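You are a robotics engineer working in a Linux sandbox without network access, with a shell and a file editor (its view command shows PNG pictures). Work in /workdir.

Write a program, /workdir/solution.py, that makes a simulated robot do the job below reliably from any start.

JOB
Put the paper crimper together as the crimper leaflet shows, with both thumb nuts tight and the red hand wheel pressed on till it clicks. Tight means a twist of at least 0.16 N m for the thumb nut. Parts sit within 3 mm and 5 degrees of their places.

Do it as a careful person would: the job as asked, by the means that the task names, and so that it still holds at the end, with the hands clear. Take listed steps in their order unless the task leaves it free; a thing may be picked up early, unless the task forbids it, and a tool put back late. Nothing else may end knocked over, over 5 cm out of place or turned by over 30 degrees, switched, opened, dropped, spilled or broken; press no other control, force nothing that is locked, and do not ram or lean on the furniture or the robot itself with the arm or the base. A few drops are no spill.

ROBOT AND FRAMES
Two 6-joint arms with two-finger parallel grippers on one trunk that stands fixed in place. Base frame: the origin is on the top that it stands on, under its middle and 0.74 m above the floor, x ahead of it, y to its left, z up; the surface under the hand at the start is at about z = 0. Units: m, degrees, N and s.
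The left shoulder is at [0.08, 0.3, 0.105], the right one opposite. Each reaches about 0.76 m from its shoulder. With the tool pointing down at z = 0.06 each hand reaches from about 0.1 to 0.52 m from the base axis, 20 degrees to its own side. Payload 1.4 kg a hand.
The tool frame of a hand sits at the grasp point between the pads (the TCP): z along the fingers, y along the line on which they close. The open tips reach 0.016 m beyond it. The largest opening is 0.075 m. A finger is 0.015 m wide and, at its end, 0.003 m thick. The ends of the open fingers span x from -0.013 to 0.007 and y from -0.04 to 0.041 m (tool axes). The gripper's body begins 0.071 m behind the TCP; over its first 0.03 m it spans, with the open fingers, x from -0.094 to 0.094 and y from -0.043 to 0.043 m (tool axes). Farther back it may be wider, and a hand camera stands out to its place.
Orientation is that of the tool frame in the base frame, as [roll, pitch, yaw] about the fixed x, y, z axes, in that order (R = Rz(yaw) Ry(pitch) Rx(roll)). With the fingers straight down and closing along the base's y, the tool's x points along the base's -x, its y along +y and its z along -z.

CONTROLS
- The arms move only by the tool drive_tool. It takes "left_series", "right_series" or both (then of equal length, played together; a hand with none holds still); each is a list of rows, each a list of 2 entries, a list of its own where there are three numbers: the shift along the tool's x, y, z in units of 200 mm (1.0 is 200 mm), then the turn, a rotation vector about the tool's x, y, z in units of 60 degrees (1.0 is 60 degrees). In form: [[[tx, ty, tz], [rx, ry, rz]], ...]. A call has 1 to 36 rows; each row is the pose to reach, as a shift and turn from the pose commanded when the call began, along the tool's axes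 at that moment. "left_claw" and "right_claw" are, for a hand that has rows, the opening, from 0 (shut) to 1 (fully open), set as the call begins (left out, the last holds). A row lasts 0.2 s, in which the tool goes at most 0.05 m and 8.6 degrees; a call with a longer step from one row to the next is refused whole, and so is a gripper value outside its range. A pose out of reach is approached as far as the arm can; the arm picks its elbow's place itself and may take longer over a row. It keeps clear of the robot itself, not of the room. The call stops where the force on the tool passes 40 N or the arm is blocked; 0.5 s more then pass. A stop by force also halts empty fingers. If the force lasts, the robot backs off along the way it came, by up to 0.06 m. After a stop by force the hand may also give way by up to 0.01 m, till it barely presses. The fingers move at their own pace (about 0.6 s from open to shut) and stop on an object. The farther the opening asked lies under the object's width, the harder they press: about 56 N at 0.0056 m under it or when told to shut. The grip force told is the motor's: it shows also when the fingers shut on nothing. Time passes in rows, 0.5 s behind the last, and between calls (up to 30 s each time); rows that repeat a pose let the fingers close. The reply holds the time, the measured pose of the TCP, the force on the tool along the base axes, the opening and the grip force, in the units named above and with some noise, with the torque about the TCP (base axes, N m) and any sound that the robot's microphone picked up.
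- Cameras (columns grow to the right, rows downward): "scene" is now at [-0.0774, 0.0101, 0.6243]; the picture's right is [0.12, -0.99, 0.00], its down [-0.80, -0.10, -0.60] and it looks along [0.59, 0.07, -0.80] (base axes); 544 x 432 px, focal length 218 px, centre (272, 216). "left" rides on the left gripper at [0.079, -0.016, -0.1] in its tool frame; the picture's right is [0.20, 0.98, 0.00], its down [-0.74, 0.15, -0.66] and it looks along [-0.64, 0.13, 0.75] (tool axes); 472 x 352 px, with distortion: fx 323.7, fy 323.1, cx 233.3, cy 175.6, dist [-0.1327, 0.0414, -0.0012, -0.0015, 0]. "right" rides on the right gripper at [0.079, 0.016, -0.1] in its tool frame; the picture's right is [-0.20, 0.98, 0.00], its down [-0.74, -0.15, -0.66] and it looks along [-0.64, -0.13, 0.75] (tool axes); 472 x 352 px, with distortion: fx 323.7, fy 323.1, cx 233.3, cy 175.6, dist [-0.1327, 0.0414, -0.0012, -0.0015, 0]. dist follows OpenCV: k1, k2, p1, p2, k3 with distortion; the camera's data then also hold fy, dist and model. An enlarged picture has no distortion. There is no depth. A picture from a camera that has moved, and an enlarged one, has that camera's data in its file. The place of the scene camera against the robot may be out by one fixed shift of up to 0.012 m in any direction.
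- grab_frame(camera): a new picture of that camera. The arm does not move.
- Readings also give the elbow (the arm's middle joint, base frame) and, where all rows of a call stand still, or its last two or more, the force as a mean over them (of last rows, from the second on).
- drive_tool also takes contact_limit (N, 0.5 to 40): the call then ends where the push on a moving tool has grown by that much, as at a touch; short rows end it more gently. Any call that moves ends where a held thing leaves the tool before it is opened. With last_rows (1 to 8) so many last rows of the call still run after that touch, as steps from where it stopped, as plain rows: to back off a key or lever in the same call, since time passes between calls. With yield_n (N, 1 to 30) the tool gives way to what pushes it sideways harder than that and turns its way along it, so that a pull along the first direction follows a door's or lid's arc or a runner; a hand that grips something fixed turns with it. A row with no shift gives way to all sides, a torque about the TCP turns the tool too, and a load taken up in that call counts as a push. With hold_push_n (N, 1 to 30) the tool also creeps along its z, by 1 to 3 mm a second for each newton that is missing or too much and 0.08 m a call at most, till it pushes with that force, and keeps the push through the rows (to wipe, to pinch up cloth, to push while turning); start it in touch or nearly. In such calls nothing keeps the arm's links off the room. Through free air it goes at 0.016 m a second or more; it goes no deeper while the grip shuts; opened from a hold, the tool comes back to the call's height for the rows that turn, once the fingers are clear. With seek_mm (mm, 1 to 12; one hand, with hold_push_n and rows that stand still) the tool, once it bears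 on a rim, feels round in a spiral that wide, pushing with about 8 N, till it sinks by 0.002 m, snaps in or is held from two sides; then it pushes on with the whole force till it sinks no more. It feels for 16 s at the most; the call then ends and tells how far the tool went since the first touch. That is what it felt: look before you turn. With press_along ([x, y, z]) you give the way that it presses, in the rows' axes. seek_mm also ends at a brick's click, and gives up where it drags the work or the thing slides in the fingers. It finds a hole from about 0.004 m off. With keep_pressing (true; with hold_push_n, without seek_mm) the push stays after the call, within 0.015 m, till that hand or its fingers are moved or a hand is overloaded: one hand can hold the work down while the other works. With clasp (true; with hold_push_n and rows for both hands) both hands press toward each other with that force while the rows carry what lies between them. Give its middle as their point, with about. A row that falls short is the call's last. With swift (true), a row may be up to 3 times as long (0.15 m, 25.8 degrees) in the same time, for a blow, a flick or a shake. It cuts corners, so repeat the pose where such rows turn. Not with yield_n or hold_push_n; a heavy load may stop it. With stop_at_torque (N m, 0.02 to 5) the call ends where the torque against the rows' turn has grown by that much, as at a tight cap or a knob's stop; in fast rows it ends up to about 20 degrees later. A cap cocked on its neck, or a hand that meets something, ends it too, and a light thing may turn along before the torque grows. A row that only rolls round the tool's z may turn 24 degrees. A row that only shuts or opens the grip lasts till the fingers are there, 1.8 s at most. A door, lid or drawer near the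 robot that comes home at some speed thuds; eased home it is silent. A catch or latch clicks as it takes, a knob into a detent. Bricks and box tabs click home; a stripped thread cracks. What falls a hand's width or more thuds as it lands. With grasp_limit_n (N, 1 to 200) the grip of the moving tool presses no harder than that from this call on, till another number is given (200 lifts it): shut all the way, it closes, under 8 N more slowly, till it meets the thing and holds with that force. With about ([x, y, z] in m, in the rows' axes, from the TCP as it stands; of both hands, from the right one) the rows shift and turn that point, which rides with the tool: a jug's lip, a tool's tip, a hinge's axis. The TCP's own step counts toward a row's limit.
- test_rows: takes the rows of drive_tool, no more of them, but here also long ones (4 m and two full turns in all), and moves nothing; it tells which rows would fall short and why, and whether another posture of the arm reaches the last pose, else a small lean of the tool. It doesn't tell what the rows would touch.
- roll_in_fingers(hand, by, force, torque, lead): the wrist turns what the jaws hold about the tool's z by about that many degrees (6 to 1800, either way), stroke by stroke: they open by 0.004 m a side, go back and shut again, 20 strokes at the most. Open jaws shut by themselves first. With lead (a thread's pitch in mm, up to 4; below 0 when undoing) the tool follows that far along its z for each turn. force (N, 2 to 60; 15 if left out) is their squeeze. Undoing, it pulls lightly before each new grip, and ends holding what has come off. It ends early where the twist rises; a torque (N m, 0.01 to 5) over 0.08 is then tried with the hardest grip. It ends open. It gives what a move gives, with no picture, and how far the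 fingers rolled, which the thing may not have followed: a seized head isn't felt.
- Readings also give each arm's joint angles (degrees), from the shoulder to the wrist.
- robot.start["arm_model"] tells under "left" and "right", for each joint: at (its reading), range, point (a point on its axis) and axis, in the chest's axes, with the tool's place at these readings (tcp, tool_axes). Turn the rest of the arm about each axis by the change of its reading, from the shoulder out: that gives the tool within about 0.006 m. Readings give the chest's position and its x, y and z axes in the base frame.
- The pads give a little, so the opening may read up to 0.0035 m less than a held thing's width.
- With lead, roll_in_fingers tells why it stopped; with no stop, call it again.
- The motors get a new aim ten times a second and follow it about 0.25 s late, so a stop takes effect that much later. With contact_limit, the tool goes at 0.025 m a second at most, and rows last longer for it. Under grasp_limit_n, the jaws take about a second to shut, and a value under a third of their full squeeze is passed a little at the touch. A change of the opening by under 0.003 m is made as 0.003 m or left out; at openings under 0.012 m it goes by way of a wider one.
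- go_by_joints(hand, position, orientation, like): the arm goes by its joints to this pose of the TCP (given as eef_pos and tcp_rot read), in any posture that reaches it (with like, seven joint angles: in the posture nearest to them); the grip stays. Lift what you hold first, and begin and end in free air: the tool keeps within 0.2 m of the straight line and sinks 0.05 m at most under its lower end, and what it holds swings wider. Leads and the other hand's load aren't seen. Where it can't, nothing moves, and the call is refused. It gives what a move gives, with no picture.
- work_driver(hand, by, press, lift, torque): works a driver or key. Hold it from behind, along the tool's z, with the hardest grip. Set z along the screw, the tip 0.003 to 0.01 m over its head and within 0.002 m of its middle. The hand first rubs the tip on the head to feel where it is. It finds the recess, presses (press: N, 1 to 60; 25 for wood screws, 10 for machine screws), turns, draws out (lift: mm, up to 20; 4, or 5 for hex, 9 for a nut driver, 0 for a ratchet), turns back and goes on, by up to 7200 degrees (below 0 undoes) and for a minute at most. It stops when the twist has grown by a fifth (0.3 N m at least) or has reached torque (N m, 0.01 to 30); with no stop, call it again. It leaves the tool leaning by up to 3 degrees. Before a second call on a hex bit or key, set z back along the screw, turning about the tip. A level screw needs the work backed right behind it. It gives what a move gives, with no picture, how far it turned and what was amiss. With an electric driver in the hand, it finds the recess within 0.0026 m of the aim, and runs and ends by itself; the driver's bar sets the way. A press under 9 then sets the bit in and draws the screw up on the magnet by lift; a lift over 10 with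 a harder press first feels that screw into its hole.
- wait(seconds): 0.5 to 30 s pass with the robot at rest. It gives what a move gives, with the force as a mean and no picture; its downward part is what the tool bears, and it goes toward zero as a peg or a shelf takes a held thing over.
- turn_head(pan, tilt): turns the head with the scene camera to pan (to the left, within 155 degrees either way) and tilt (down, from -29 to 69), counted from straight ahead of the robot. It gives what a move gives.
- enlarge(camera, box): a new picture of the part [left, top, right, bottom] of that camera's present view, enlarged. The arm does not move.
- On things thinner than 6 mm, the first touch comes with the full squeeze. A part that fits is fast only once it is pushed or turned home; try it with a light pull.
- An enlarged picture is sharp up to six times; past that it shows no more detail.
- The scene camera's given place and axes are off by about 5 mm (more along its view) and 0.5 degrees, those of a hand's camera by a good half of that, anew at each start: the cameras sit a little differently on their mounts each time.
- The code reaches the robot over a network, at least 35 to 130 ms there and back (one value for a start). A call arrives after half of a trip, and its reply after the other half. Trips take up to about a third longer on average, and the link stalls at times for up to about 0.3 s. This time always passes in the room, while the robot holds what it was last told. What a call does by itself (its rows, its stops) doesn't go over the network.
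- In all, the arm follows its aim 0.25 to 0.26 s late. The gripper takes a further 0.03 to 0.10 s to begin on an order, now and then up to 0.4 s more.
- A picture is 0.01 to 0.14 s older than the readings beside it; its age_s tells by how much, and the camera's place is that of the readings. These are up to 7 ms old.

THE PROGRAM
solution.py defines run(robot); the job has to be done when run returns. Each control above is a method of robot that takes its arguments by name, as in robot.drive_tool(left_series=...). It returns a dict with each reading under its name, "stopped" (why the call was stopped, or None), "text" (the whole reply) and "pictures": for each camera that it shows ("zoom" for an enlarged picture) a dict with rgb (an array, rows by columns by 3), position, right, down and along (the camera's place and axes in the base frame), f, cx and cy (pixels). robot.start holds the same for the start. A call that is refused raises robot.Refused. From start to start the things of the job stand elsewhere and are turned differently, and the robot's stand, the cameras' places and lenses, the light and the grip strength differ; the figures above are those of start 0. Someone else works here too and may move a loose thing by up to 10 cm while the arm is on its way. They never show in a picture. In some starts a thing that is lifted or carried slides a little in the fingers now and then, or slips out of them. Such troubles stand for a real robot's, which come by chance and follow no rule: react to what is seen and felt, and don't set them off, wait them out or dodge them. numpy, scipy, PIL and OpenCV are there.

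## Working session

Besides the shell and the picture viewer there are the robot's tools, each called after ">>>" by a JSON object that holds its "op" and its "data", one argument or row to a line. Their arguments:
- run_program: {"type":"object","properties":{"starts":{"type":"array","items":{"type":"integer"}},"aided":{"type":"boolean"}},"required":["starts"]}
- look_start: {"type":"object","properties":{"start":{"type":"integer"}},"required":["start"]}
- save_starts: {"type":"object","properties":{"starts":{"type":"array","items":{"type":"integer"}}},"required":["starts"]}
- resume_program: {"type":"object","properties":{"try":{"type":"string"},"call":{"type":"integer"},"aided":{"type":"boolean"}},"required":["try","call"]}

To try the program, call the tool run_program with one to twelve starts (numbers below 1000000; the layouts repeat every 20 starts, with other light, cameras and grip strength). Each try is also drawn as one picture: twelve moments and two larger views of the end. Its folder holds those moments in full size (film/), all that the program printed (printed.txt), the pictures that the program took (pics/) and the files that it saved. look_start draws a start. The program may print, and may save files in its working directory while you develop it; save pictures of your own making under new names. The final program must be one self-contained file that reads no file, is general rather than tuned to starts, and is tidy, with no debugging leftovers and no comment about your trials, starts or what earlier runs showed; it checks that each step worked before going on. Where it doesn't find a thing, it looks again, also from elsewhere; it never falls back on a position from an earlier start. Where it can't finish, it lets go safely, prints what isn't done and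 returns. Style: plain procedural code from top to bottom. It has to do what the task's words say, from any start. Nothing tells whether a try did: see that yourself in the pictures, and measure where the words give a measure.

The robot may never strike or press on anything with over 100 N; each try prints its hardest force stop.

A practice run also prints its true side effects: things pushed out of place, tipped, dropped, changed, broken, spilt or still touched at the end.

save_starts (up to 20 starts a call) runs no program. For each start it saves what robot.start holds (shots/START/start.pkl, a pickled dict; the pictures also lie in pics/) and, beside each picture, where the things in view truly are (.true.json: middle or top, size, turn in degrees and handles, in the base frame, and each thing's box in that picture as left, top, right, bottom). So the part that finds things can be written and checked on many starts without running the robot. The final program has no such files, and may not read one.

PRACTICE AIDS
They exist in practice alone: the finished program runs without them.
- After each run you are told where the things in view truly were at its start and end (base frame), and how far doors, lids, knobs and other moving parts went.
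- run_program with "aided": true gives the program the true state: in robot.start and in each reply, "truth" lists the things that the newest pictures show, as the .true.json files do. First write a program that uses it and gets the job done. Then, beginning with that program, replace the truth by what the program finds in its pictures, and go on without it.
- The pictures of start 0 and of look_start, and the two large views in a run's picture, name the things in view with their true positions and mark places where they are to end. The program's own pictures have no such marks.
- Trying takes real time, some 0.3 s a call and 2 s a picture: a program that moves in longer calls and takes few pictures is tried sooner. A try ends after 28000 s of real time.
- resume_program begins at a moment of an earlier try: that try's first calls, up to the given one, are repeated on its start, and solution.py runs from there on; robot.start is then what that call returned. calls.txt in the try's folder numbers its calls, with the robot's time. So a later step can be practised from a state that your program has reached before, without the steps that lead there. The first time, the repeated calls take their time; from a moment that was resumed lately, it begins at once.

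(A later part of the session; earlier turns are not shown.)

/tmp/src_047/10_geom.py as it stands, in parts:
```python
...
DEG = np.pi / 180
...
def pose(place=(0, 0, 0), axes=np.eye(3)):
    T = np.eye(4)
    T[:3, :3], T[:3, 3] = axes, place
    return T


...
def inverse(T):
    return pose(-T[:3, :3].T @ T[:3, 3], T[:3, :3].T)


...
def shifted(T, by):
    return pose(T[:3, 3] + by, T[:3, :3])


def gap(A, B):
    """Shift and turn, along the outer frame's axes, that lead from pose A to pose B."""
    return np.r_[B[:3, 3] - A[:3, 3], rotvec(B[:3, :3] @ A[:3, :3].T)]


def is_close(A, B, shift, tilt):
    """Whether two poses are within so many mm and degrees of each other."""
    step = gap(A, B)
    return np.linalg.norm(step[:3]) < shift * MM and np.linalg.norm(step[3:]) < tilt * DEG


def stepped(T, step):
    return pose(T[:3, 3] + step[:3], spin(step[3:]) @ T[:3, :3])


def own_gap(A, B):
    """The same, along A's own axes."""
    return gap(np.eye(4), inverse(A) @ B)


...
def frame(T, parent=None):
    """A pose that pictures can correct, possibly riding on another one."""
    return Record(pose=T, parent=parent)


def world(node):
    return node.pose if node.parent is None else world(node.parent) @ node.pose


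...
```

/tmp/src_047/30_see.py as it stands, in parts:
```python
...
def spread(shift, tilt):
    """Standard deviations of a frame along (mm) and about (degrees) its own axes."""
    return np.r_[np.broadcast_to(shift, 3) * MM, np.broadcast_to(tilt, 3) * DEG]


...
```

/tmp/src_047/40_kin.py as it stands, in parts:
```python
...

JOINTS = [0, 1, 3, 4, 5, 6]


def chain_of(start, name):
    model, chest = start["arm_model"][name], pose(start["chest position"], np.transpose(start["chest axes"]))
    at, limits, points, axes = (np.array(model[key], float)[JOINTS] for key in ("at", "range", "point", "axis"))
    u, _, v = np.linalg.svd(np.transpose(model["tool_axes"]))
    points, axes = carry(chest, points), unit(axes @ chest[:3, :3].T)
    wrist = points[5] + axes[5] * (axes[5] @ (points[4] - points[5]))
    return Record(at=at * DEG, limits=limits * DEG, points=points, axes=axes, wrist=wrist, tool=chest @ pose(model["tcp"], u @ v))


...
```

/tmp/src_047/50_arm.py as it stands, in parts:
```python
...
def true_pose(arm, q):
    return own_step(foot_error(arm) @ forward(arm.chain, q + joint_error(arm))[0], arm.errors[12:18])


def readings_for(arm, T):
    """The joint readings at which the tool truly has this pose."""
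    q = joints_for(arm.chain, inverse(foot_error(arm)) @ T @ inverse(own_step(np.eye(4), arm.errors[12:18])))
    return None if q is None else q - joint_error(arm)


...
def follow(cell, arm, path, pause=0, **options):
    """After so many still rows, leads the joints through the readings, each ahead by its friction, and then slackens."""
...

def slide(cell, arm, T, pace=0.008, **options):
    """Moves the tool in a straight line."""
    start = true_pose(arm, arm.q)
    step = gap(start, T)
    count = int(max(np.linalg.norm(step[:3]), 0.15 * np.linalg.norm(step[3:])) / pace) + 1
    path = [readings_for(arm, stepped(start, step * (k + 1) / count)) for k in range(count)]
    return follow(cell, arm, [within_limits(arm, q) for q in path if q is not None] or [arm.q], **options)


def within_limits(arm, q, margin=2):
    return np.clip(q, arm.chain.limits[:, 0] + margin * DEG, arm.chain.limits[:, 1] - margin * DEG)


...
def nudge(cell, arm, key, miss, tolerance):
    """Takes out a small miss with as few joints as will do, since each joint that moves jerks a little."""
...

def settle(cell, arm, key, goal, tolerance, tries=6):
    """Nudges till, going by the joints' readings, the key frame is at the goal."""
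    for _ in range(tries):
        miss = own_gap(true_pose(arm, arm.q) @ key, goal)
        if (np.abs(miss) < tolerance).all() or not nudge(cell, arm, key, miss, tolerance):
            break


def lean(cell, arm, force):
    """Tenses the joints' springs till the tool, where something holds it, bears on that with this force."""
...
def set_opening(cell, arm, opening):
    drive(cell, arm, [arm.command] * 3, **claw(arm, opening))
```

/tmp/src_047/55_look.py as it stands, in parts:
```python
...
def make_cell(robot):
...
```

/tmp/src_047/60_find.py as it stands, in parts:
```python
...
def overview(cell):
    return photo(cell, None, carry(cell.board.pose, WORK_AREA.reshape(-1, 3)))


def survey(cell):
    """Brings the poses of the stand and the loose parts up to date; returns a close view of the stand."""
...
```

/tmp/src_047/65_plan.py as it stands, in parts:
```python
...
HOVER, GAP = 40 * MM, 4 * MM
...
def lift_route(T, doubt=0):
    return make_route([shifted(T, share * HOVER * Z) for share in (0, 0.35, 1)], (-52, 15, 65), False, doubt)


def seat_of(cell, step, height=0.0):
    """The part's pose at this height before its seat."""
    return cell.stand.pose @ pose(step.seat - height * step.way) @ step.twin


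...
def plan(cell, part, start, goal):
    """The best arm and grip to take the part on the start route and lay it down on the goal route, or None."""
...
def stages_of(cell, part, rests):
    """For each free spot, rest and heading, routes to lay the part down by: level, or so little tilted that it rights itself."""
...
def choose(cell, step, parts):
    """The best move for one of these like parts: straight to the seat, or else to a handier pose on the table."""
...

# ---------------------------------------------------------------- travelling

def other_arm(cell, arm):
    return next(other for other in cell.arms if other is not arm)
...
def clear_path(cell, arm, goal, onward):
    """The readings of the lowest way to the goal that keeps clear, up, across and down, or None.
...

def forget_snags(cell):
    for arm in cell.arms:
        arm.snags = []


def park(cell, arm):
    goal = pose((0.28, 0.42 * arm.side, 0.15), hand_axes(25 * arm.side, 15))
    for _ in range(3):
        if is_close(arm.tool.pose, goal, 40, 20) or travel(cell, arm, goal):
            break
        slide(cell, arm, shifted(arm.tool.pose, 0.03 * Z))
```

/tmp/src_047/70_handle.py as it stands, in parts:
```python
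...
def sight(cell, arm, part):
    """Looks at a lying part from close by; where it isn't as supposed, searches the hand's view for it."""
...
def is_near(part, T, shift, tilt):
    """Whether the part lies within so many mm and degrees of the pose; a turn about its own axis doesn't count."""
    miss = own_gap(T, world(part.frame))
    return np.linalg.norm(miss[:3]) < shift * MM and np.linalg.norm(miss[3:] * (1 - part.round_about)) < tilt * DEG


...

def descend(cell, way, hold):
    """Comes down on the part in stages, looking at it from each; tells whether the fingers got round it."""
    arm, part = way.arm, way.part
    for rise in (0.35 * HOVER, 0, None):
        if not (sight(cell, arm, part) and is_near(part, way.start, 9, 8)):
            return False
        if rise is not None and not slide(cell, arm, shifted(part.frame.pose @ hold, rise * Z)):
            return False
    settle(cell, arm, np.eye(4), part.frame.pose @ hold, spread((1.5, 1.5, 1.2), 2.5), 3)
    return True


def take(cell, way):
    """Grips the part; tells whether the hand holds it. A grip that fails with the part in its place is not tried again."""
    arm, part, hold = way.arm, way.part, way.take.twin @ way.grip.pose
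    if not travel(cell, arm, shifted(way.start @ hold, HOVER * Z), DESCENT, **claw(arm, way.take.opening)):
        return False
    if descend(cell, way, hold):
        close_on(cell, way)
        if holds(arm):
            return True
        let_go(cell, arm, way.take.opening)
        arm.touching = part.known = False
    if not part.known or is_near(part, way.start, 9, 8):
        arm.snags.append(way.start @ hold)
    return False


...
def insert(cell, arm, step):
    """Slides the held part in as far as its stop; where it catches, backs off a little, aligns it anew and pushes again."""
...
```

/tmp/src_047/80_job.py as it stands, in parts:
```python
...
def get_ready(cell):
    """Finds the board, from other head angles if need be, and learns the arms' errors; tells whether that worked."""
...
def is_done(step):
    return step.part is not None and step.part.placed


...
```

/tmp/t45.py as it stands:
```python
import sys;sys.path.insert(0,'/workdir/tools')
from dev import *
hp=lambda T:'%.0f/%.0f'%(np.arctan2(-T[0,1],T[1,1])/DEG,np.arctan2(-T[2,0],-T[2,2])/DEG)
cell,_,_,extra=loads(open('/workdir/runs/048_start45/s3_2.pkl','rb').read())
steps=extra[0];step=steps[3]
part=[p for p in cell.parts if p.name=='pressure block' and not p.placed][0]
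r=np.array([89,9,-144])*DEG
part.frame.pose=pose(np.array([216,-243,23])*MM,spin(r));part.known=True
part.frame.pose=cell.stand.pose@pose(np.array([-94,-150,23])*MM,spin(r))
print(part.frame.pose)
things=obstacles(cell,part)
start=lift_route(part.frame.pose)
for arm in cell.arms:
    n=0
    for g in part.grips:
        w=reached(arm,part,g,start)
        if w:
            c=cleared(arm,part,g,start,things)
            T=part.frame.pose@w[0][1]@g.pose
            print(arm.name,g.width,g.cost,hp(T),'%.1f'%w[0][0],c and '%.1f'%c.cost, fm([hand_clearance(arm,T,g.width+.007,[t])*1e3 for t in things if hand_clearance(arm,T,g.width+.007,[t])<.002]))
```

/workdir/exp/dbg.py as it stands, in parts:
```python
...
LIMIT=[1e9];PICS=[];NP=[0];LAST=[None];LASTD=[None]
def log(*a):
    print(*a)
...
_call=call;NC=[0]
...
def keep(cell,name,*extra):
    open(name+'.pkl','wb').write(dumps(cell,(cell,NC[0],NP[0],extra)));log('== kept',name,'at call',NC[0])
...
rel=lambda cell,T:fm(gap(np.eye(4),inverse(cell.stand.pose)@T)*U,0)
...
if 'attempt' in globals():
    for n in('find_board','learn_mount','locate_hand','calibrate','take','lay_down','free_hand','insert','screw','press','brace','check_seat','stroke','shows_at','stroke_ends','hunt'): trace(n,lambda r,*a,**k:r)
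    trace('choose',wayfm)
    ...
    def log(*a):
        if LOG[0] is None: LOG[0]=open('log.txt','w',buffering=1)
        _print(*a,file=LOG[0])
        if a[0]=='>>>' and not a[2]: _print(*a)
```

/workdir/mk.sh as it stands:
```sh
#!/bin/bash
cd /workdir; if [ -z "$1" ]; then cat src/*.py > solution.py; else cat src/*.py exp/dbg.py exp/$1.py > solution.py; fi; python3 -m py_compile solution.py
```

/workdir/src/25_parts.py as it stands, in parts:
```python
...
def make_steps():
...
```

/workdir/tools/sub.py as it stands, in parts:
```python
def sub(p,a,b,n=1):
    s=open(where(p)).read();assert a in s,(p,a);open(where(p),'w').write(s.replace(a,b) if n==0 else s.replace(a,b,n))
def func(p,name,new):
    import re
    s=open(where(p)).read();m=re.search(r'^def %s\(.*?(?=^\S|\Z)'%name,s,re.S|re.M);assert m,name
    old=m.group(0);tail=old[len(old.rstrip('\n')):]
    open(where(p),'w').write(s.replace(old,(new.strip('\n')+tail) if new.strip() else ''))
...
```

```bash
cd /workdir && for e in 33 35 36 40 41 42; do echo "## e$e"; cat exp/e$e.py; done; python3 -c "import mujoco" ; pip list 2>/dev/null | head -30
```

```text
## e33

def run(robot):
    cell=make_cell(robot);arm=cell.arms[0]
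    T=arm.command
    # go to J6 = -100 first
    def go(aims,**k):
        try:
            r=call(cell,'drive_tool',**rows_for(arm,aims),**k);arm.command=aims[-1]
            print('ok',r['stopped'],r['left_joint angles'],gap(arm.reading,aims[-1])*U,r['time_s'])
        except robot.Refused as e: print('refused',e)
    go([shifted(T,0.02*k*Z) @ pose(axes=turn(Z,0)) for k in (1,2)])
    T=arm.command
    go([T@pose(axes=turn(Z,-8*k)) for k in range(1,14)])
    T=arm.command
    A=[T@pose(axes=turn(Z,8*k)) for k in range(1,27)]
    print(call(cell,'test_rows',**rows_for(arm,A))['text'])
    A+=[A[-1]@pose(axes=turn(X,8*k)) for k in (1,2)]
    print(np.round(np.array(rows_for(arm,A)['left_series'])[-5:,1]*60))
    print(call(cell,'test_rows',**rows_for(arm,A))['text'])
    go(A)
    go(A[:-2]) if arm.command is T else None
## e35

def run(robot):
    cell,_=restore(robot,'/workdir/runs/034_start25/s3.pkl')
    global call
    c0=call
    def call(cell,control,**k):
        r=c0(cell,control,**k)
        if control=='drive_tool' and NC[0]>230: print(NC[0],r['text'][:900].replace('\n',' | '),[k for k in r if not k.startswith(('left','right'))])
        if NC[0]>=241: raise SystemExit
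        return r
    carry_out(cell,make_steps()[3])
## e36

import re
def run(robot):
    cell=make_cell(robot);arm=cell.arms[1];out=[]
    p0=arm.chain.points[0];print('axis',p0,arm.chain.points[1])
    for az,rel_,pitch,z in product((-10,25,55,80,100),(0,50,-50,100,-100),(-35,-10,15,40,60),(0.025,)):
        Ts=[pose(np.r_[p0[:2]+r*np.array([np.cos(az*DEG),np.sin(az*DEG)]),z],hand_axes(az+rel_,pitch)) for r in np.arange(0.36,0.09,-0.009)]
        qs=[joints_for(arm.chain,T) for T in Ts]
        ok=[leeway(arm.chain,q)>1 for q in qs]
        if not any(ok): continue
        i0=ok.index(True);i1=i0+(ok[i0:]+[False]).index(False)
        Ts=Ts[i0:i1]
        up=joints_for(arm.chain,shifted(Ts[0],0.0*Z))
        pre=[forward(arm.chain,arm.q+(up-arm.q)*k/5)[0] for k in range(1,5)]
        t=_call(cell,'test_rows',**rows_for(arm,pre+Ts))['text']
        out.append((az,rel_,pitch,Ts,t))
    pickle.dump(out,open('reach.pkl','wb'))
    # go_by_joints with tiny moves
    def gj(T):
        q=np.insert(arm.q/DEG,2,0)
        r=call(cell,'go_by_joints',hand=arm.name,position=list(T[:3,3]),orientation=list(Rotation.from_matrix(T[:3,:3]).as_euler('xyz',degrees=True)),like=list(q))
        arm.command=T
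        print('gj',r['time_s'],fm(gap(T,arm.reading)*U),r['stopped'],r['text'][-200:].replace('\n','|'))
    def probe():
        res=[]
        for s in (1,-1,1,-1):
            q=joints_for(arm.chain,arm.command);c=arm.command
            drive(cell,arm,[forward(arm.chain,q+s*2.5*DEG)[0]]*4+[c]*4);res.append((arm.q-q)/DEG)
        print('probe',fm(np.mean(res,0),2),fm((res[0]-res[1])/2,2))
    probe()
    gj(arm.reading);probe()
    gj(shifted(arm.command,0.004*X));probe()
    gj(shifted(arm.command,-0.02*Y));probe()
## e40

TIGHT=24
def run(robot):
    cell,extra=restore(robot,'/workdir/runs/040_start24/s6.pkl')
    steps=extra[0];steps[6].tries=0;UPTO[0]=7
    assemble(cell,steps)
## e41

import re
def run(robot):
    cell=make_cell(robot);arm=cell.arms[1];out=[]
    print(np.round(arm.chain.limits/DEG))
    for y,z,h,pitch in product((-0.16,-0.1,-0.05,0,0.05,0.1),(0.022,),range(-180,180,30),(-40,-20,0,20,45)):
        Ts=[pose((x,y,z),hand_axes(h,pitch)) for x in np.arange(0.19,0.04,-0.005)]
        qs=[joints_for(arm.chain,T) for T in Ts]
        ok=[leeway(arm.chain,q)>1 for q in qs]
        if not any(ok): continue
        i0=ok.index(True);i1=i0+(ok[i0:]+[False]).index(False)
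        Ts=Ts[i0:i1]
        up=qs[i0]
        pre=[forward(arm.chain,arm.q+(up-arm.q)*k/5)[0] for k in range(1,5)]
        try: t=_call(cell,'test_rows',**rows_for(arm,pre+Ts))['text']
        except robot.Refused as e: t='refused '+str(e)
        out.append((y,z,h,pitch,Ts,t))
    pickle.dump((out,dumps(cell,(cell,))),open('reach.pkl','wb'))
## e42

def run(robot):
    st,pics=pickle.load(open('/workdir/runs/042_start36/L070.pkl','rb'));cell,arm,part,points,a=loads(st);cell.robot=robot;NC[0]=816
    look(cell,arm,part,points)
    global lean
    l0=lean
    def lean(cell,one,force):
        r=l0(cell,one,force);R=LASTD[0]
        log('lean',one.name,fm(force,0),r,'wheel',rel(cell,world(part.frame)),'F',fm(R['right_ft_force'],0),'M',fm(R['right_wrist_torque'],2),fm(R['left_ft_force'],0),'hand',rel(cell,arm.tool.pose),hp(arm.tool.pose))
        if one is arm and force[1]>30:
            look(cell,arm,part,points)
            h=hand_at(arm,arm.tool.pose,arm.opening)
            for n,t in [(p.name,p.thing) for p in cell.parts]+[('stand',cell.fixture[0])]: log(n,'%.1f %.1f'%(1e3*distance(h[:2],[t]),1e3*distance(h[2:],[t])))
            raise SystemExit
        return r
    press(cell,arm)
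```

```bash
cd /workdir && python3 - <<'E'
import sys; sys.path.insert(0,'tools')
from sub import *
sub('40_kin.py','''    u, _, v = np.linalg.svd(np.transpose(model["tool_axes"]))
''','''    limits[2, 0] = max(limits[2, 0], LEAST_BEND)
    u, _, v = np.linalg.svd(np.transpose(model["tool_axes"]))
''')
sub('40_kin.py','''JOINTS = [0, 1, 3, 4, 5, 6]
''','''JOINTS = [0, 1, 3, 4, 5, 6]
LEAST_BEND = 30  # degrees at the elbow; an arm that is all but straight follows poorly
''')
func('50_arm.py','slide','''
def slide(cell, arm, T, pace=0.008, **options):
    """Moves the tool in a straight line; tells whether it could go all the way."""
    start = true_pose(arm, arm.q)
    step = gap(start, T)
    count = int(max(np.linalg.norm(step[:3]), 0.15 * np.linalg.norm(step[3:])) / pace) + 1
    path = [readings_for(arm, stepped(start, step * (k + 1) / count)) for k in range(count)]
    done = follow(cell, arm, [within_limits(arm, q) for q in path if q is not None] or [arm.q], **options)
    return done and path[-1] is not None
''')
func('50_arm.py','settle','''
def settle(cell, arm, key, goal, tolerance, tries=6):
    """Nudges till, going by the joints' readings, the key frame is at the goal; in free air a marked tilt goes first."""
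    for _ in range(tries):
        miss = own_gap(true_pose(arm, arm.q) @ key, goal)
        tilted = not arm.touching and (np.abs(miss[3:]) > 1.33 * np.maximum(tolerance[3:], DEG)).any()
        if (np.abs(miss) < tolerance).all() or not nudge(cell, arm, key, miss, tolerance * np.repeat([1 + 3 * tilted, 1], 3)):
            break
''')
func('70_handle.py','descend','''
def descend(cell, way, hold):
    """Comes down on the part in stages, looking at it from each; tells whether the fingers got round it."""
    arm, part = way.arm, way.part
    for rise in (0.35 * HOVER, 0, None):
        if not (sight(cell, arm, part) and is_close(part.frame.pose, way.start, 9, 8)):
            return False
        if rise is not None and not slide(cell, arm, shifted(part.frame.pose @ hold, rise * Z)):
            return False
    if not is_close(arm.tool.pose, part.frame.pose @ hold, 10, 6):
        return False
    settle(cell, arm, np.eye(4), part.frame.pose @ hold, spread((1.5, 1.5, 1.2), 2.5), 3)
    return True
''')
sub('70_handle.py','if not part.known or is_near(part, way.start, 9, 8):','if not part.known or is_close(part.frame.pose, way.start, 9, 8):')
sub('65_plan.py','''

# ---------------------------------------------------------------- travelling''','''

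def clear_away(cell, part):
    """A move that takes an awkwardly lying part to a free spot, in any of its rests or else tilted as it is."""
    start = lift_route(part.frame.pose)
    for rests in (part.rests, [part.frame.pose[:3, :3]]):
        way = next(filter(None, (plan(cell, part, start, routes[0]) for routes in stages_of(cell, part, rests))), None)
        if way:
            return Record(**vars(way), direct=False)
    return None


# ---------------------------------------------------------------- travelling''')
sub('80_job.py','''        forget_snags(cell)
    return None
''','''        forget_snags(cell)
    return next(filter(None, (clear_away(cell, part) for part in parts if part.known)), None)
''')
E
cat >> /tmp/t45.py <<'E'
t=time.time();w=clear_away(cell,part);print(time.time()-t,w.arm.name,hp(w.start@w.take.twin@w.grip.pose),hp(w.goal@w.put.twin@w.grip.pose),w.goal)
part.frame.pose=w.goal;w=choose(cell,step,[part]);print(w.direct,w.arm.name)
E
export OMP_NUM_THREADS=1 OPENBLAS_NUM_THREADS=1; python3 /tmp/t45.py | tail -6; sed -i "s/for n in('find_board'/for n in('clear_away_','find_board'/; s/'clear_away_',//" exp/dbg.py; tools/res.sh 048_start45 s3_2 4
```

```text
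right 0.014 1.0 -168/-38 5.9 None [-63.6]
2.9623847007751465 right 12/-12 180/-37 [[ 0.79  0.    0.62  0.26]
 [ 0.    1.    0.    0.03]
 [-0.62  0.    0.79  0.03]
 [ 0.    0.    0.    1.  ]]
True right
== kept s3_2 at call 331
```

```bash
cd /workdir && cat > exp/e50.py <<'E'

DROPS=[2,2,4,4,3,3,3,3];LEFT=[0];RNG=[None];TRUTH={};BROKEN=[False]
_insert=insert
def insert(cell,arm,step):
    if LEFT[0]<=0 and not BROKEN[0]: return _insert(cell,arm,step)
    LEFT[0]-=1;part=arm.held
    path=clear_path(cell,arm,seat_of(cell,step,step.entry+GAP+0.012)@inverse(part.frame.pose),0)
    if path:
        n=int(RNG[0].integers(0,len(path)+1))
        if n: follow(cell,arm,path[:n])
    log('> DROP',step.label,'from',rel(cell,world(part.frame)),'c%d'%NC[0])
    set_opening(cell,arm,arm.opening+0.012);set_opening(cell,arm,arm.opening);set_opening(cell,arm,0);set_opening(cell,arm,0)
    return False
_clear_away=clear_away
def clear_away(cell,part):
    w=_clear_away(cell,part);log('> clear_away',w and rel(cell,w.goal));return w
def run(robot):
    cell,steps=make_cell(robot),make_steps()
    RNG[0]=np.random.default_rng(int(abs(robot.start['left_eef_pos'][0]*1e7+robot.start['right_eef_pos'][2]*1e5)))
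    get_ready(cell);STEPS[0]=steps;nk=0
    for k,step in enumerate(steps):
        LEFT[0]=DROPS[k];last=None
        while not is_done(step) and step.tries<40 and LEFT[0]>=0:
            for arm in cell.arms: park(cell,arm)
            survey(cell);step.tries+=1;LIMIT[0]=NC[0]+900
            if last!=LEFT[0]:
                last=LEFT[0];nk+=1;keep(cell,'d%d'%nk,steps)
                t=_call(cell,'grab_frame',camera='scene').get('truth');NC[0]+=1
                t=t['things'] if isinstance(t,dict) and 'things' in t else t
                try: log('> TRUE',nk,[(x['centre'] if 'centre' in x else x) for x in (t if isinstance(t,list) else t['scene']) if x['name']==step.name])
                except Exception as e: log('> TRUE?',str(t)[:600])
            if not _attempt(cell,step):
                log('>>>','STUCK '+step.label,False,'c%d'%NC[0],'real 0');keep(cell,'stuck%d'%k,steps);BROKEN[0]=True
                v=overview(cell);cv2.imwrite('stuck%d.jpg'%k,v.rgb[:,:,::-1]);break
        log('>>>',step.label,True,'c%d'%NC[0],'tries %d'%step.tries)
    print([s.label for s in steps if not is_done(s)])
E
./mk.sh e50
```

```text
(no output)
```

>>> {"op": "run_program", "data": {
  "starts": [0,5,3,10],
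  "aided": true
}}

```text
start 0: the program ran to its end; ended at 2743 s after 2355 calls; force stops 0; side effects: pc block1 was dropped, not set down; pc bridge was dropped, not set down; pc idler was dropped, not set down; picture: runs/049_start0/film.png
truly, at the start (base frame, m): driving roller middle [0.265, 0.14, 0.024], turned 10.0 degrees; idler roller middle [0.327, 0.146, 0.024], turned -5.0 degrees; pressure block middle [0.225, -0.196, 0.023], turned -56.0 degrees; pressure block middle [0.231, -0.116, 0.023], turned 3.0 degrees; bridge plate middle [0.363, -0.236, 0.023], turned -90.0 degrees; thumb nut middle [0.446, -0.154, 0.017], turned -83.0 degrees; thumb nut middle [0.392, -0.035, 0.017], turned -144.0 degrees; hand wheel middle [0.404, 0.136, 0.03], turned -180.0 degrees; crimper project board middle [0.337, -0.05, 0.014], turned -90.0 degrees; crimper stand middle [0.305, -0.05, 0.064], turned -90.0 degrees; crimper leaflet middle [0.589, -0.053, 0.133], turned -87.0 degrees; purple scrapbook album middle [0.617, 0.525, 0.048], turned -95.0 degrees; grey scrapbook album middle [0.617, 0.525, 0.016], turned -87.0 degrees; red twine spool middle [0.677, -0.58, 0.04], turned 90.0 degrees; green twine spool middle [0.637, -0.66, 0.04], turned 90.0 degrees
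truly, at the end (base frame, m): driving roller middle [0.305, -0.061, 0.046], turned -180.0 degrees; idler roller middle [0.306, -0.051, 0.073], turned 0.0 degrees; pressure block middle [0.368, -0.146, 0.017], turned 4.0 degrees; pressure block middle [0.301, 0.02, 0.036], turned -90.0 degrees; bridge plate middle [0.299, -0.049, 0.097], turned -83.0 degrees; thumb nut middle [0.314, 0.081, 0.017], turned 174.0 degrees; thumb nut middle [0.392, -0.035, 0.017], turned -143.0 degrees; hand wheel middle [0.31, -0.183, 0.028], turned 142.0 degrees; crimper stand middle [0.305, -0.05, 0.064], turned -90.0 degrees; crimper project board middle [0.337, -0.05, 0.014], turned -90.0 degrees; crimper leaflet middle [0.589, -0.053, 0.133], turned -87.0 degrees; purple scrapbook album middle [0.617, 0.525, 0.048], turned -95.0 degrees; grey scrapbook album middle [0.617, 0.525, 0.016], turned -87.0 degrees
>>> STUCK left pressure block False c723 real 0
[ WARN:0@1284.160] global loadsave.cpp:1063 imwrite_ Unsupported depth image for selected encoder is fallbacked to CV_8U.
>>> STUCK right pressure block False c868 real 0
['left pressure block', 'right pressure block', 'bridge plate', 'left thumb nut', 'right thumb nut', 'hand wheel']

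start 5: the program ran to its end; ended at 1803 s after 1633 calls; force stops 0; side effects: pc block0 was dropped, not set down; pc driver was dropped, not set down; pc block1 was dropped, not set down; pc bridge was dropped, not set down; picture: runs/049_start5/film.png
truly, at the start (base frame, m): driving roller middle [0.265, 0.09, 0.024], turned 9.0 degrees; idler roller middle [0.327, 0.096, 0.024], turned -6.0 degrees; pressure block middle [0.228, -0.243, 0.023], turned -66.0 degrees; pressure block middle [0.223, -0.054, 0.023], turned 135.0 degrees; bridge plate middle [0.363, -0.286, 0.023], turned -90.0 degrees; thumb nut middle [0.453, -0.115, 0.017], turned -97.0 degrees; thumb nut middle [0.421, -0.32, 0.017], turned 134.0 degrees; hand wheel middle [0.404, 0.086, 0.03], turned -180.0 degrees; crimper leaflet middle [0.588, -0.18, 0.133], turned -88.0 degrees; crimper project board middle [0.337, -0.1, 0.014], turned -90.0 degrees; crimper stand middle [0.305, -0.1, 0.064], turned -90.0 degrees; purple scrapbook album middle [0.617, 0.475, 0.048], turned -95.0 degrees; grey scrapbook album middle [0.617, 0.475, 0.016], turned -87.0 degrees; red twine spool middle [0.677, -0.63, 0.04], turned 90.0 degrees
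truly, at the end (base frame, m): driving roller middle [0.3, 0.094, 0.024], turned -171.0 degrees; idler roller middle [0.328, 0.096, 0.024], turned 44.0 degrees; pressure block middle [0.306, -0.156, 0.105], turned 92.0 degrees; pressure block middle [0.325, 0.038, 0.033], turned -90.0 degrees; bridge plate middle [0.347, -0.26, 0.023], turned -89.0 degrees; thumb nut middle [0.24, 0.005, 0.017], turned 166.0 degrees; thumb nut middle [0.358, -0.09, 0.017], turned 167.0 degrees; hand wheel middle [0.479, -0.186, 0.023], turned 83.0 degrees; crimper stand middle [0.305, -0.1, 0.064], turned -90.0 degrees; crimper project board middle [0.337, -0.1, 0.014], turned -90.0 degrees; purple scrapbook album middle [0.617, 0.475, 0.048], turned -95.0 degrees; grey scrapbook album middle [0.617, 0.475, 0.016], turned -87.0 degrees; crimper leaflet middle [0.588, -0.18, 0.133], turned -88.0 degrees
>>> STUCK driving roller False c95 real 0
[ WARN:0@196.922] global loadsave.cpp:1063 imwrite_ Unsupported depth image for selected encoder is fallbacked to CV_8U.
>>> STUCK idler roller False c99 real 0
>>> STUCK hand wheel False c1632 real 0
['driving roller', 'idler roller', 'left pressure block', 'right pressure block', 'bridge plate', 'left thumb nut', 'right thumb nut', 'hand wheel']

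start 3: the program ran to its end; ended at 1830 s after 1751 calls; force stops 0; side effects: pc block1 was dropped, not set down; pc idler was dropped, not set down; pc driver was dropped, not set down; picture: runs/049_start3/film.png
truly, at the start (base frame, m): driving roller middle [0.265, 0.19, 0.024], turned 10.0 degrees; idler roller middle [0.327, 0.196, 0.024], turned -4.0 degrees; pressure block middle [0.22, -0.039, 0.023], turned 109.0 degrees; pressure block middle [0.222, -0.201, 0.023], turned -34.0 degrees; bridge plate middle [0.363, -0.186, 0.023], turned -90.0 degrees; thumb nut middle [0.407, -0.089, 0.017], turned -173.0 degrees; thumb nut middle [0.429, -0.229, 0.017], turned 120.0 degrees; hand wheel middle [0.404, 0.186, 0.03], turned -180.0 degrees; crimper leaflet middle [0.58, 0.052, 0.133], turned -89.0 degrees; crimper project board middle [0.337, 0.0, 0.014], turned -90.0 degrees; crimper stand middle [0.305, 0.0, 0.064], turned -90.0 degrees; purple scrapbook album middle [0.617, 0.575, 0.048], turned -95.0 degrees; grey scrapbook album middle [0.617, 0.575, 0.016], turned -87.0 degrees; red twine spool middle [0.677, -0.53, 0.04], turned 90.0 degrees; green twine spool middle [0.637, -0.61, 0.04], turned 90.0 degrees
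truly, at the end (base frame, m): driving roller middle [0.305, -0.01, 0.046], turned 0.0 degrees; idler roller middle [0.305, 0.001, 0.073], turned -180.0 degrees; pressure block middle [0.118, 0.0, 0.023], turned -136.0 degrees; bridge plate middle [0.304, 0.0, 0.103], turned -90.0 degrees; thumb nut middle [0.447, -0.049, 0.022], turned 23.0 degrees; hand wheel middle [0.479, -0.06, 0.021], turned -132.0 degrees; purple scrapbook album middle [0.617, 0.575, 0.048], turned -95.0 degrees; grey scrapbook album middle [0.617, 0.575, 0.016], turned -87.0 degrees; green twine spool middle [0.637, -0.61, 0.04], turned 90.0 degrees; red twine spool middle [0.677, -0.53, 0.04], turned 90.0 degrees; crimper stand middle [0.305, 0.0, 0.064], turned -90.0 degrees; crimper project board middle [0.337, 0.0, 0.014], turned -90.0 degrees
>>> STUCK right pressure block False c917 real 0
[ WARN:0@1315.798] global loadsave.cpp:1063 imwrite_ Unsupported depth image for selected encoder is fallbacked to CV_8U.
>>> STUCK hand wheel False c1750 real 0
['right pressure block', 'bridge plate', 'left thumb nut', 'right thumb nut', 'hand wheel']

start 10: the program ran to its end; ended at 2506 s after 2368 calls; force stops 0; side effects: pc bridge was dropped, not set down; pc block1 was dropped, not set down; pc block0 was dropped, not set down; picture: runs/049_start10/film.png
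truly, at the start (base frame, m): driving roller middle [0.265, 0.09, 0.024], turned 11.0 degrees; idler roller middle [0.327, 0.096, 0.024], turned -6.0 degrees; pressure block middle [0.191, -0.22, 0.012], turned 65.0 degrees; pressure block middle [0.284, -0.283, 0.022], turned 152.0 degrees; bridge plate middle [0.363, -0.286, 0.023], turned -90.0 degrees; thumb nut middle [0.379, -0.103, 0.017], turned 48.0 degrees; thumb nut middle [0.416, -0.166, 0.017], turned -134.0 degrees; hand wheel middle [0.404, 0.086, 0.03], turned -180.0 degrees; crimper leaflet middle [0.583, -0.176, 0.133], turned -89.0 degrees; crimper project board middle [0.337, -0.1, 0.014], turned -90.0 degrees; crimper stand middle [0.305, -0.1, 0.064], turned -90.0 degrees; purple scrapbook album middle [0.617, 0.475, 0.048], turned -95.0 degrees; grey scrapbook album middle [0.617, 0.475, 0.016], turned -87.0 degrees; red twine spool middle [0.677, -0.63, 0.04], turned 90.0 degrees
truly, at the end (base frame, m): driving roller middle [0.305, -0.109, 0.046], turned 180.0 degrees; idler roller middle [0.305, -0.099, 0.073], turned 180.0 degrees; pressure block middle [0.304, -0.155, 0.091], turned -90.0 degrees; pressure block middle [0.305, -0.046, 0.091], turned -89.0 degrees; bridge plate middle [0.305, -0.1, 0.107], turned -91.0 degrees; thumb nut middle [0.288, -0.155, 0.117], turned 31.0 degrees; thumb nut middle [0.322, -0.045, 0.117], turned -152.0 degrees; hand wheel middle [0.305, -0.176, 0.046], turned 180.0 degrees; crimper stand middle [0.305, -0.1, 0.064], turned -90.0 degrees; crimper project board middle [0.337, -0.1, 0.014], turned -90.0 degrees; crimper leaflet middle [0.583, -0.176, 0.133], turned -89.0 degrees; purple scrapbook album middle [0.617, 0.475, 0.048], turned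 -95.0 degrees; grey scrapbook album middle [0.617, 0.475, 0.016], turned -87.0 degrees
[]
```

```bash
cd /workdir; for d in runs/049*; do echo "#### $d"; grep -E "^> (DROP|TRUE|search|choose|clear_away|take|lay_down)|^>>>|FAILED" $d/log.txt | sed -E 's/cpu[0-9]+//; s/pressure //g; s/ op [0-9]+ [0-9]+//' | awk '/^> DROP/{print; next} /^> TRUE/{print substr($0,1,90); next} /^> take .* True/{next} /^> lay_down .* True/{next} {print substr($0,1,110)}' > /tmp/sum_$(basename $d).txt; wc -l /tmp/sum_$(basename $d).txt; grep -B14 STUCK /tmp/sum_$(basename $d).txt | grep -v "NONE" ; done
```

```text
#### runs/049_start0
225 /tmp/sum_049_start0.txt
> choose c589 left block direct left c15.4 w46 0/-30>-90/60 from [-129 160 6 -69 69 -69] 
> DROP left block from [-109 142 124 -69 63 -75] c612
> TRUE 9 [[0.225, -0.196, 0.023], [0.204, 0.089, 0.013]]
> search c628 block True [-102 139 5 125 -130 0] 
> choose c628 left block stage[-51 120 18 56 97 86] left c27.5 w46 -2/45>-150/-38 from [-102 139 5 125 -130 0]
> choose c682 left block direct left c16.2 w46 30/-35>-90/60 from [-53 120 17 57 95 88] 
> DROP left block from [-11 73 157 -34 13 -160] c707
> TRUE 10 [[0.225, -0.196, 0.023], [0.301, 0.02, 0.036]]
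> search c723 block True [1 70 41 0 38 -1] 
> clear_away None
>>> STUCK left block False c723 real 0
--
> search c786 block False [10 -49 93 48 173 0] 
> search c794 block False [10 -49 93 48 173 0] 
> search c802 block False [10 -49 93 48 173 0] 
> search c810 block False [10 -49 93 48 173 0] 
> search c824 block True [9 -62 107 14 32 -5] 
> choose c827 right block direct right c5.2 w14 -8/2>0/35 from [9 -62 107 14 32 -5] 
> DROP right block from [0 -61 157 5 17 -1] c852
> TRUE 13 [[0.368, -0.147, 0.017], [0.301, 0.02, 0.036]]
> search c868 block True [70 -97 17 67 72 72] 
> clear_away None
>>> STUCK right block False c868 real 0
#### runs/049_start10
153 /tmp/sum_049_start10.txt
#### runs/049_start3
180 /tmp/sum_049_start3.txt
> search c838 block False [-21 25 101 68 -72 -72] 
> search c846 block False [-21 25 101 68 -72 -72] 
> search c851 block False [-189 3 18 -46 16 135] 
> search c857 block False [19 58 86 2 126 126] 
> search c865 block False [19 58 86 2 126 126] 
> search c873 block False [19 58 86 2 126 126] 
> search c882 block False [-6 35 98 7 180 0] 
> search c890 block False [-6 35 98 7 180 0] 
> search c898 block False [-6 35 98 7 180 0] 
> search c906 block False [-6 35 98 7 180 0] 
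> search c914 block False [-6 35 98 7 180 0] 
>>> STUCK right block False c917 real 0
--
> search c1650 hand wheel False [173 -64 22 -0 -0 146] 
> search c1661 hand wheel False [169 -61 21 -6 10 58] 
> search c1668 hand wheel False [172 -60 19 -90 -0 0] 
> search c1676 hand wheel False [173 -52 23 0 0 147] 
> search c1687 hand wheel False [174 -60 18 2 11 -22] 
> search c1698 hand wheel False [163 -45 21 0 0 -17] 
> search c1706 hand wheel False [163 -45 21 0 0 -17] 
> search c1717 hand wheel False [172 -61 19 -0 -0 167] 
> search c1728 hand wheel False [172 -66 20 -0 -0 168] 
> search c1736 hand wheel False [172 -66 20 -0 -0 168] 
> search c1747 hand wheel False [168 -55 22 0 -0 18] 
>>> STUCK hand wheel False c1750 real 0
#### runs/049_start5
178 /tmp/sum_049_start5.txt
> search c20 block True [-78 -143 31 0 -0 22] 
> search c21 block True [-82 46 29 -0 -0 -135] 
> search c22 thumb nut True [148 -15 17 -0 0 0] 
> search c23 thumb nut True [116 -220 17 -0 0 0] 
> TRUE 1 [[0.265, 0.09, 0.024]]
> choose c56 driving roller direct left c3.1 w27 -90/25>-90/25 from [-42 200 26 0 -0 0] 
> DROP driving roller from [-46 205 155 1 1 -0] c79
> TRUE 2 [[0.295, 0.094, 0.024]]
> search c95 driving roller True [-11 204 24 0 -0 0] 
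> clear_away None
>>> STUCK driving roller False c95 real 0
>>> driving roller True c96 tries 2
> TRUE 3 [[0.328, 0.096, 0.024]]
> clear_away None
>>> STUCK idler roller False c99 real 0
--
> search c1546 hand wheel False [175 -88 20 12 6 -123] 
> search c1554 hand wheel False [175 -88 20 12 6 -123] 
> search c1561 hand wheel False [168 -84 29 0 -0 131] 
> travel FAILED left [109 130 120 125 125 -5]
> search c1575 hand wheel False [180 -94 18 0 -0 66] 
> search c1583 hand wheel False [180 -94 18 0 -0 66] 
> search c1591 hand wheel False [180 -94 18 0 -0 66] 
> search c1602 hand wheel False [172 -79 24 8 7 -127] 
> search c1611 hand wheel False [178 -78 17 -93 -4 -3] 
> search c1619 hand wheel False [178 -78 17 -93 -4 -3] 
> search c1629 hand wheel False [172 -89 11 -90 -0 0] 
>>> STUCK hand wheel False c1632 real 0
```

```bash
cd /workdir && ls runs/049*/stuck*.jpg && python3 - <<'E'
import cv2,glob,numpy as np
fs=sorted(glob.glob('/workdir/runs/049*/stuck*.jpg'));ims=[]
for f in fs:
    i=cv2.imread(f);i=cv2.resize(i[0:300,40:500],None,fx=1.3,fy=1.3,interpolation=cv2.INTER_CUBIC);cv2.putText(i,f[-20:],(5,20),0,0.6,(0,0,255),2);ims.append(i)
while len(ims)%3: ims.append(0*ims[0])
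cv2.imwrite('/workdir/view/a.png',np.vstack([np.hstack(ims[k:k+3]) for k in range(0,len(ims),3)]))
E
```

```text
runs/049_start0/stuck2.jpg
runs/049_start0/stuck3.jpg
runs/049_start3/stuck3.jpg
runs/049_start3/stuck7.jpg
runs/049_start5/stuck0.jpg
runs/049_start5/stuck1.jpg
runs/049_start5/stuck7.jpg
```

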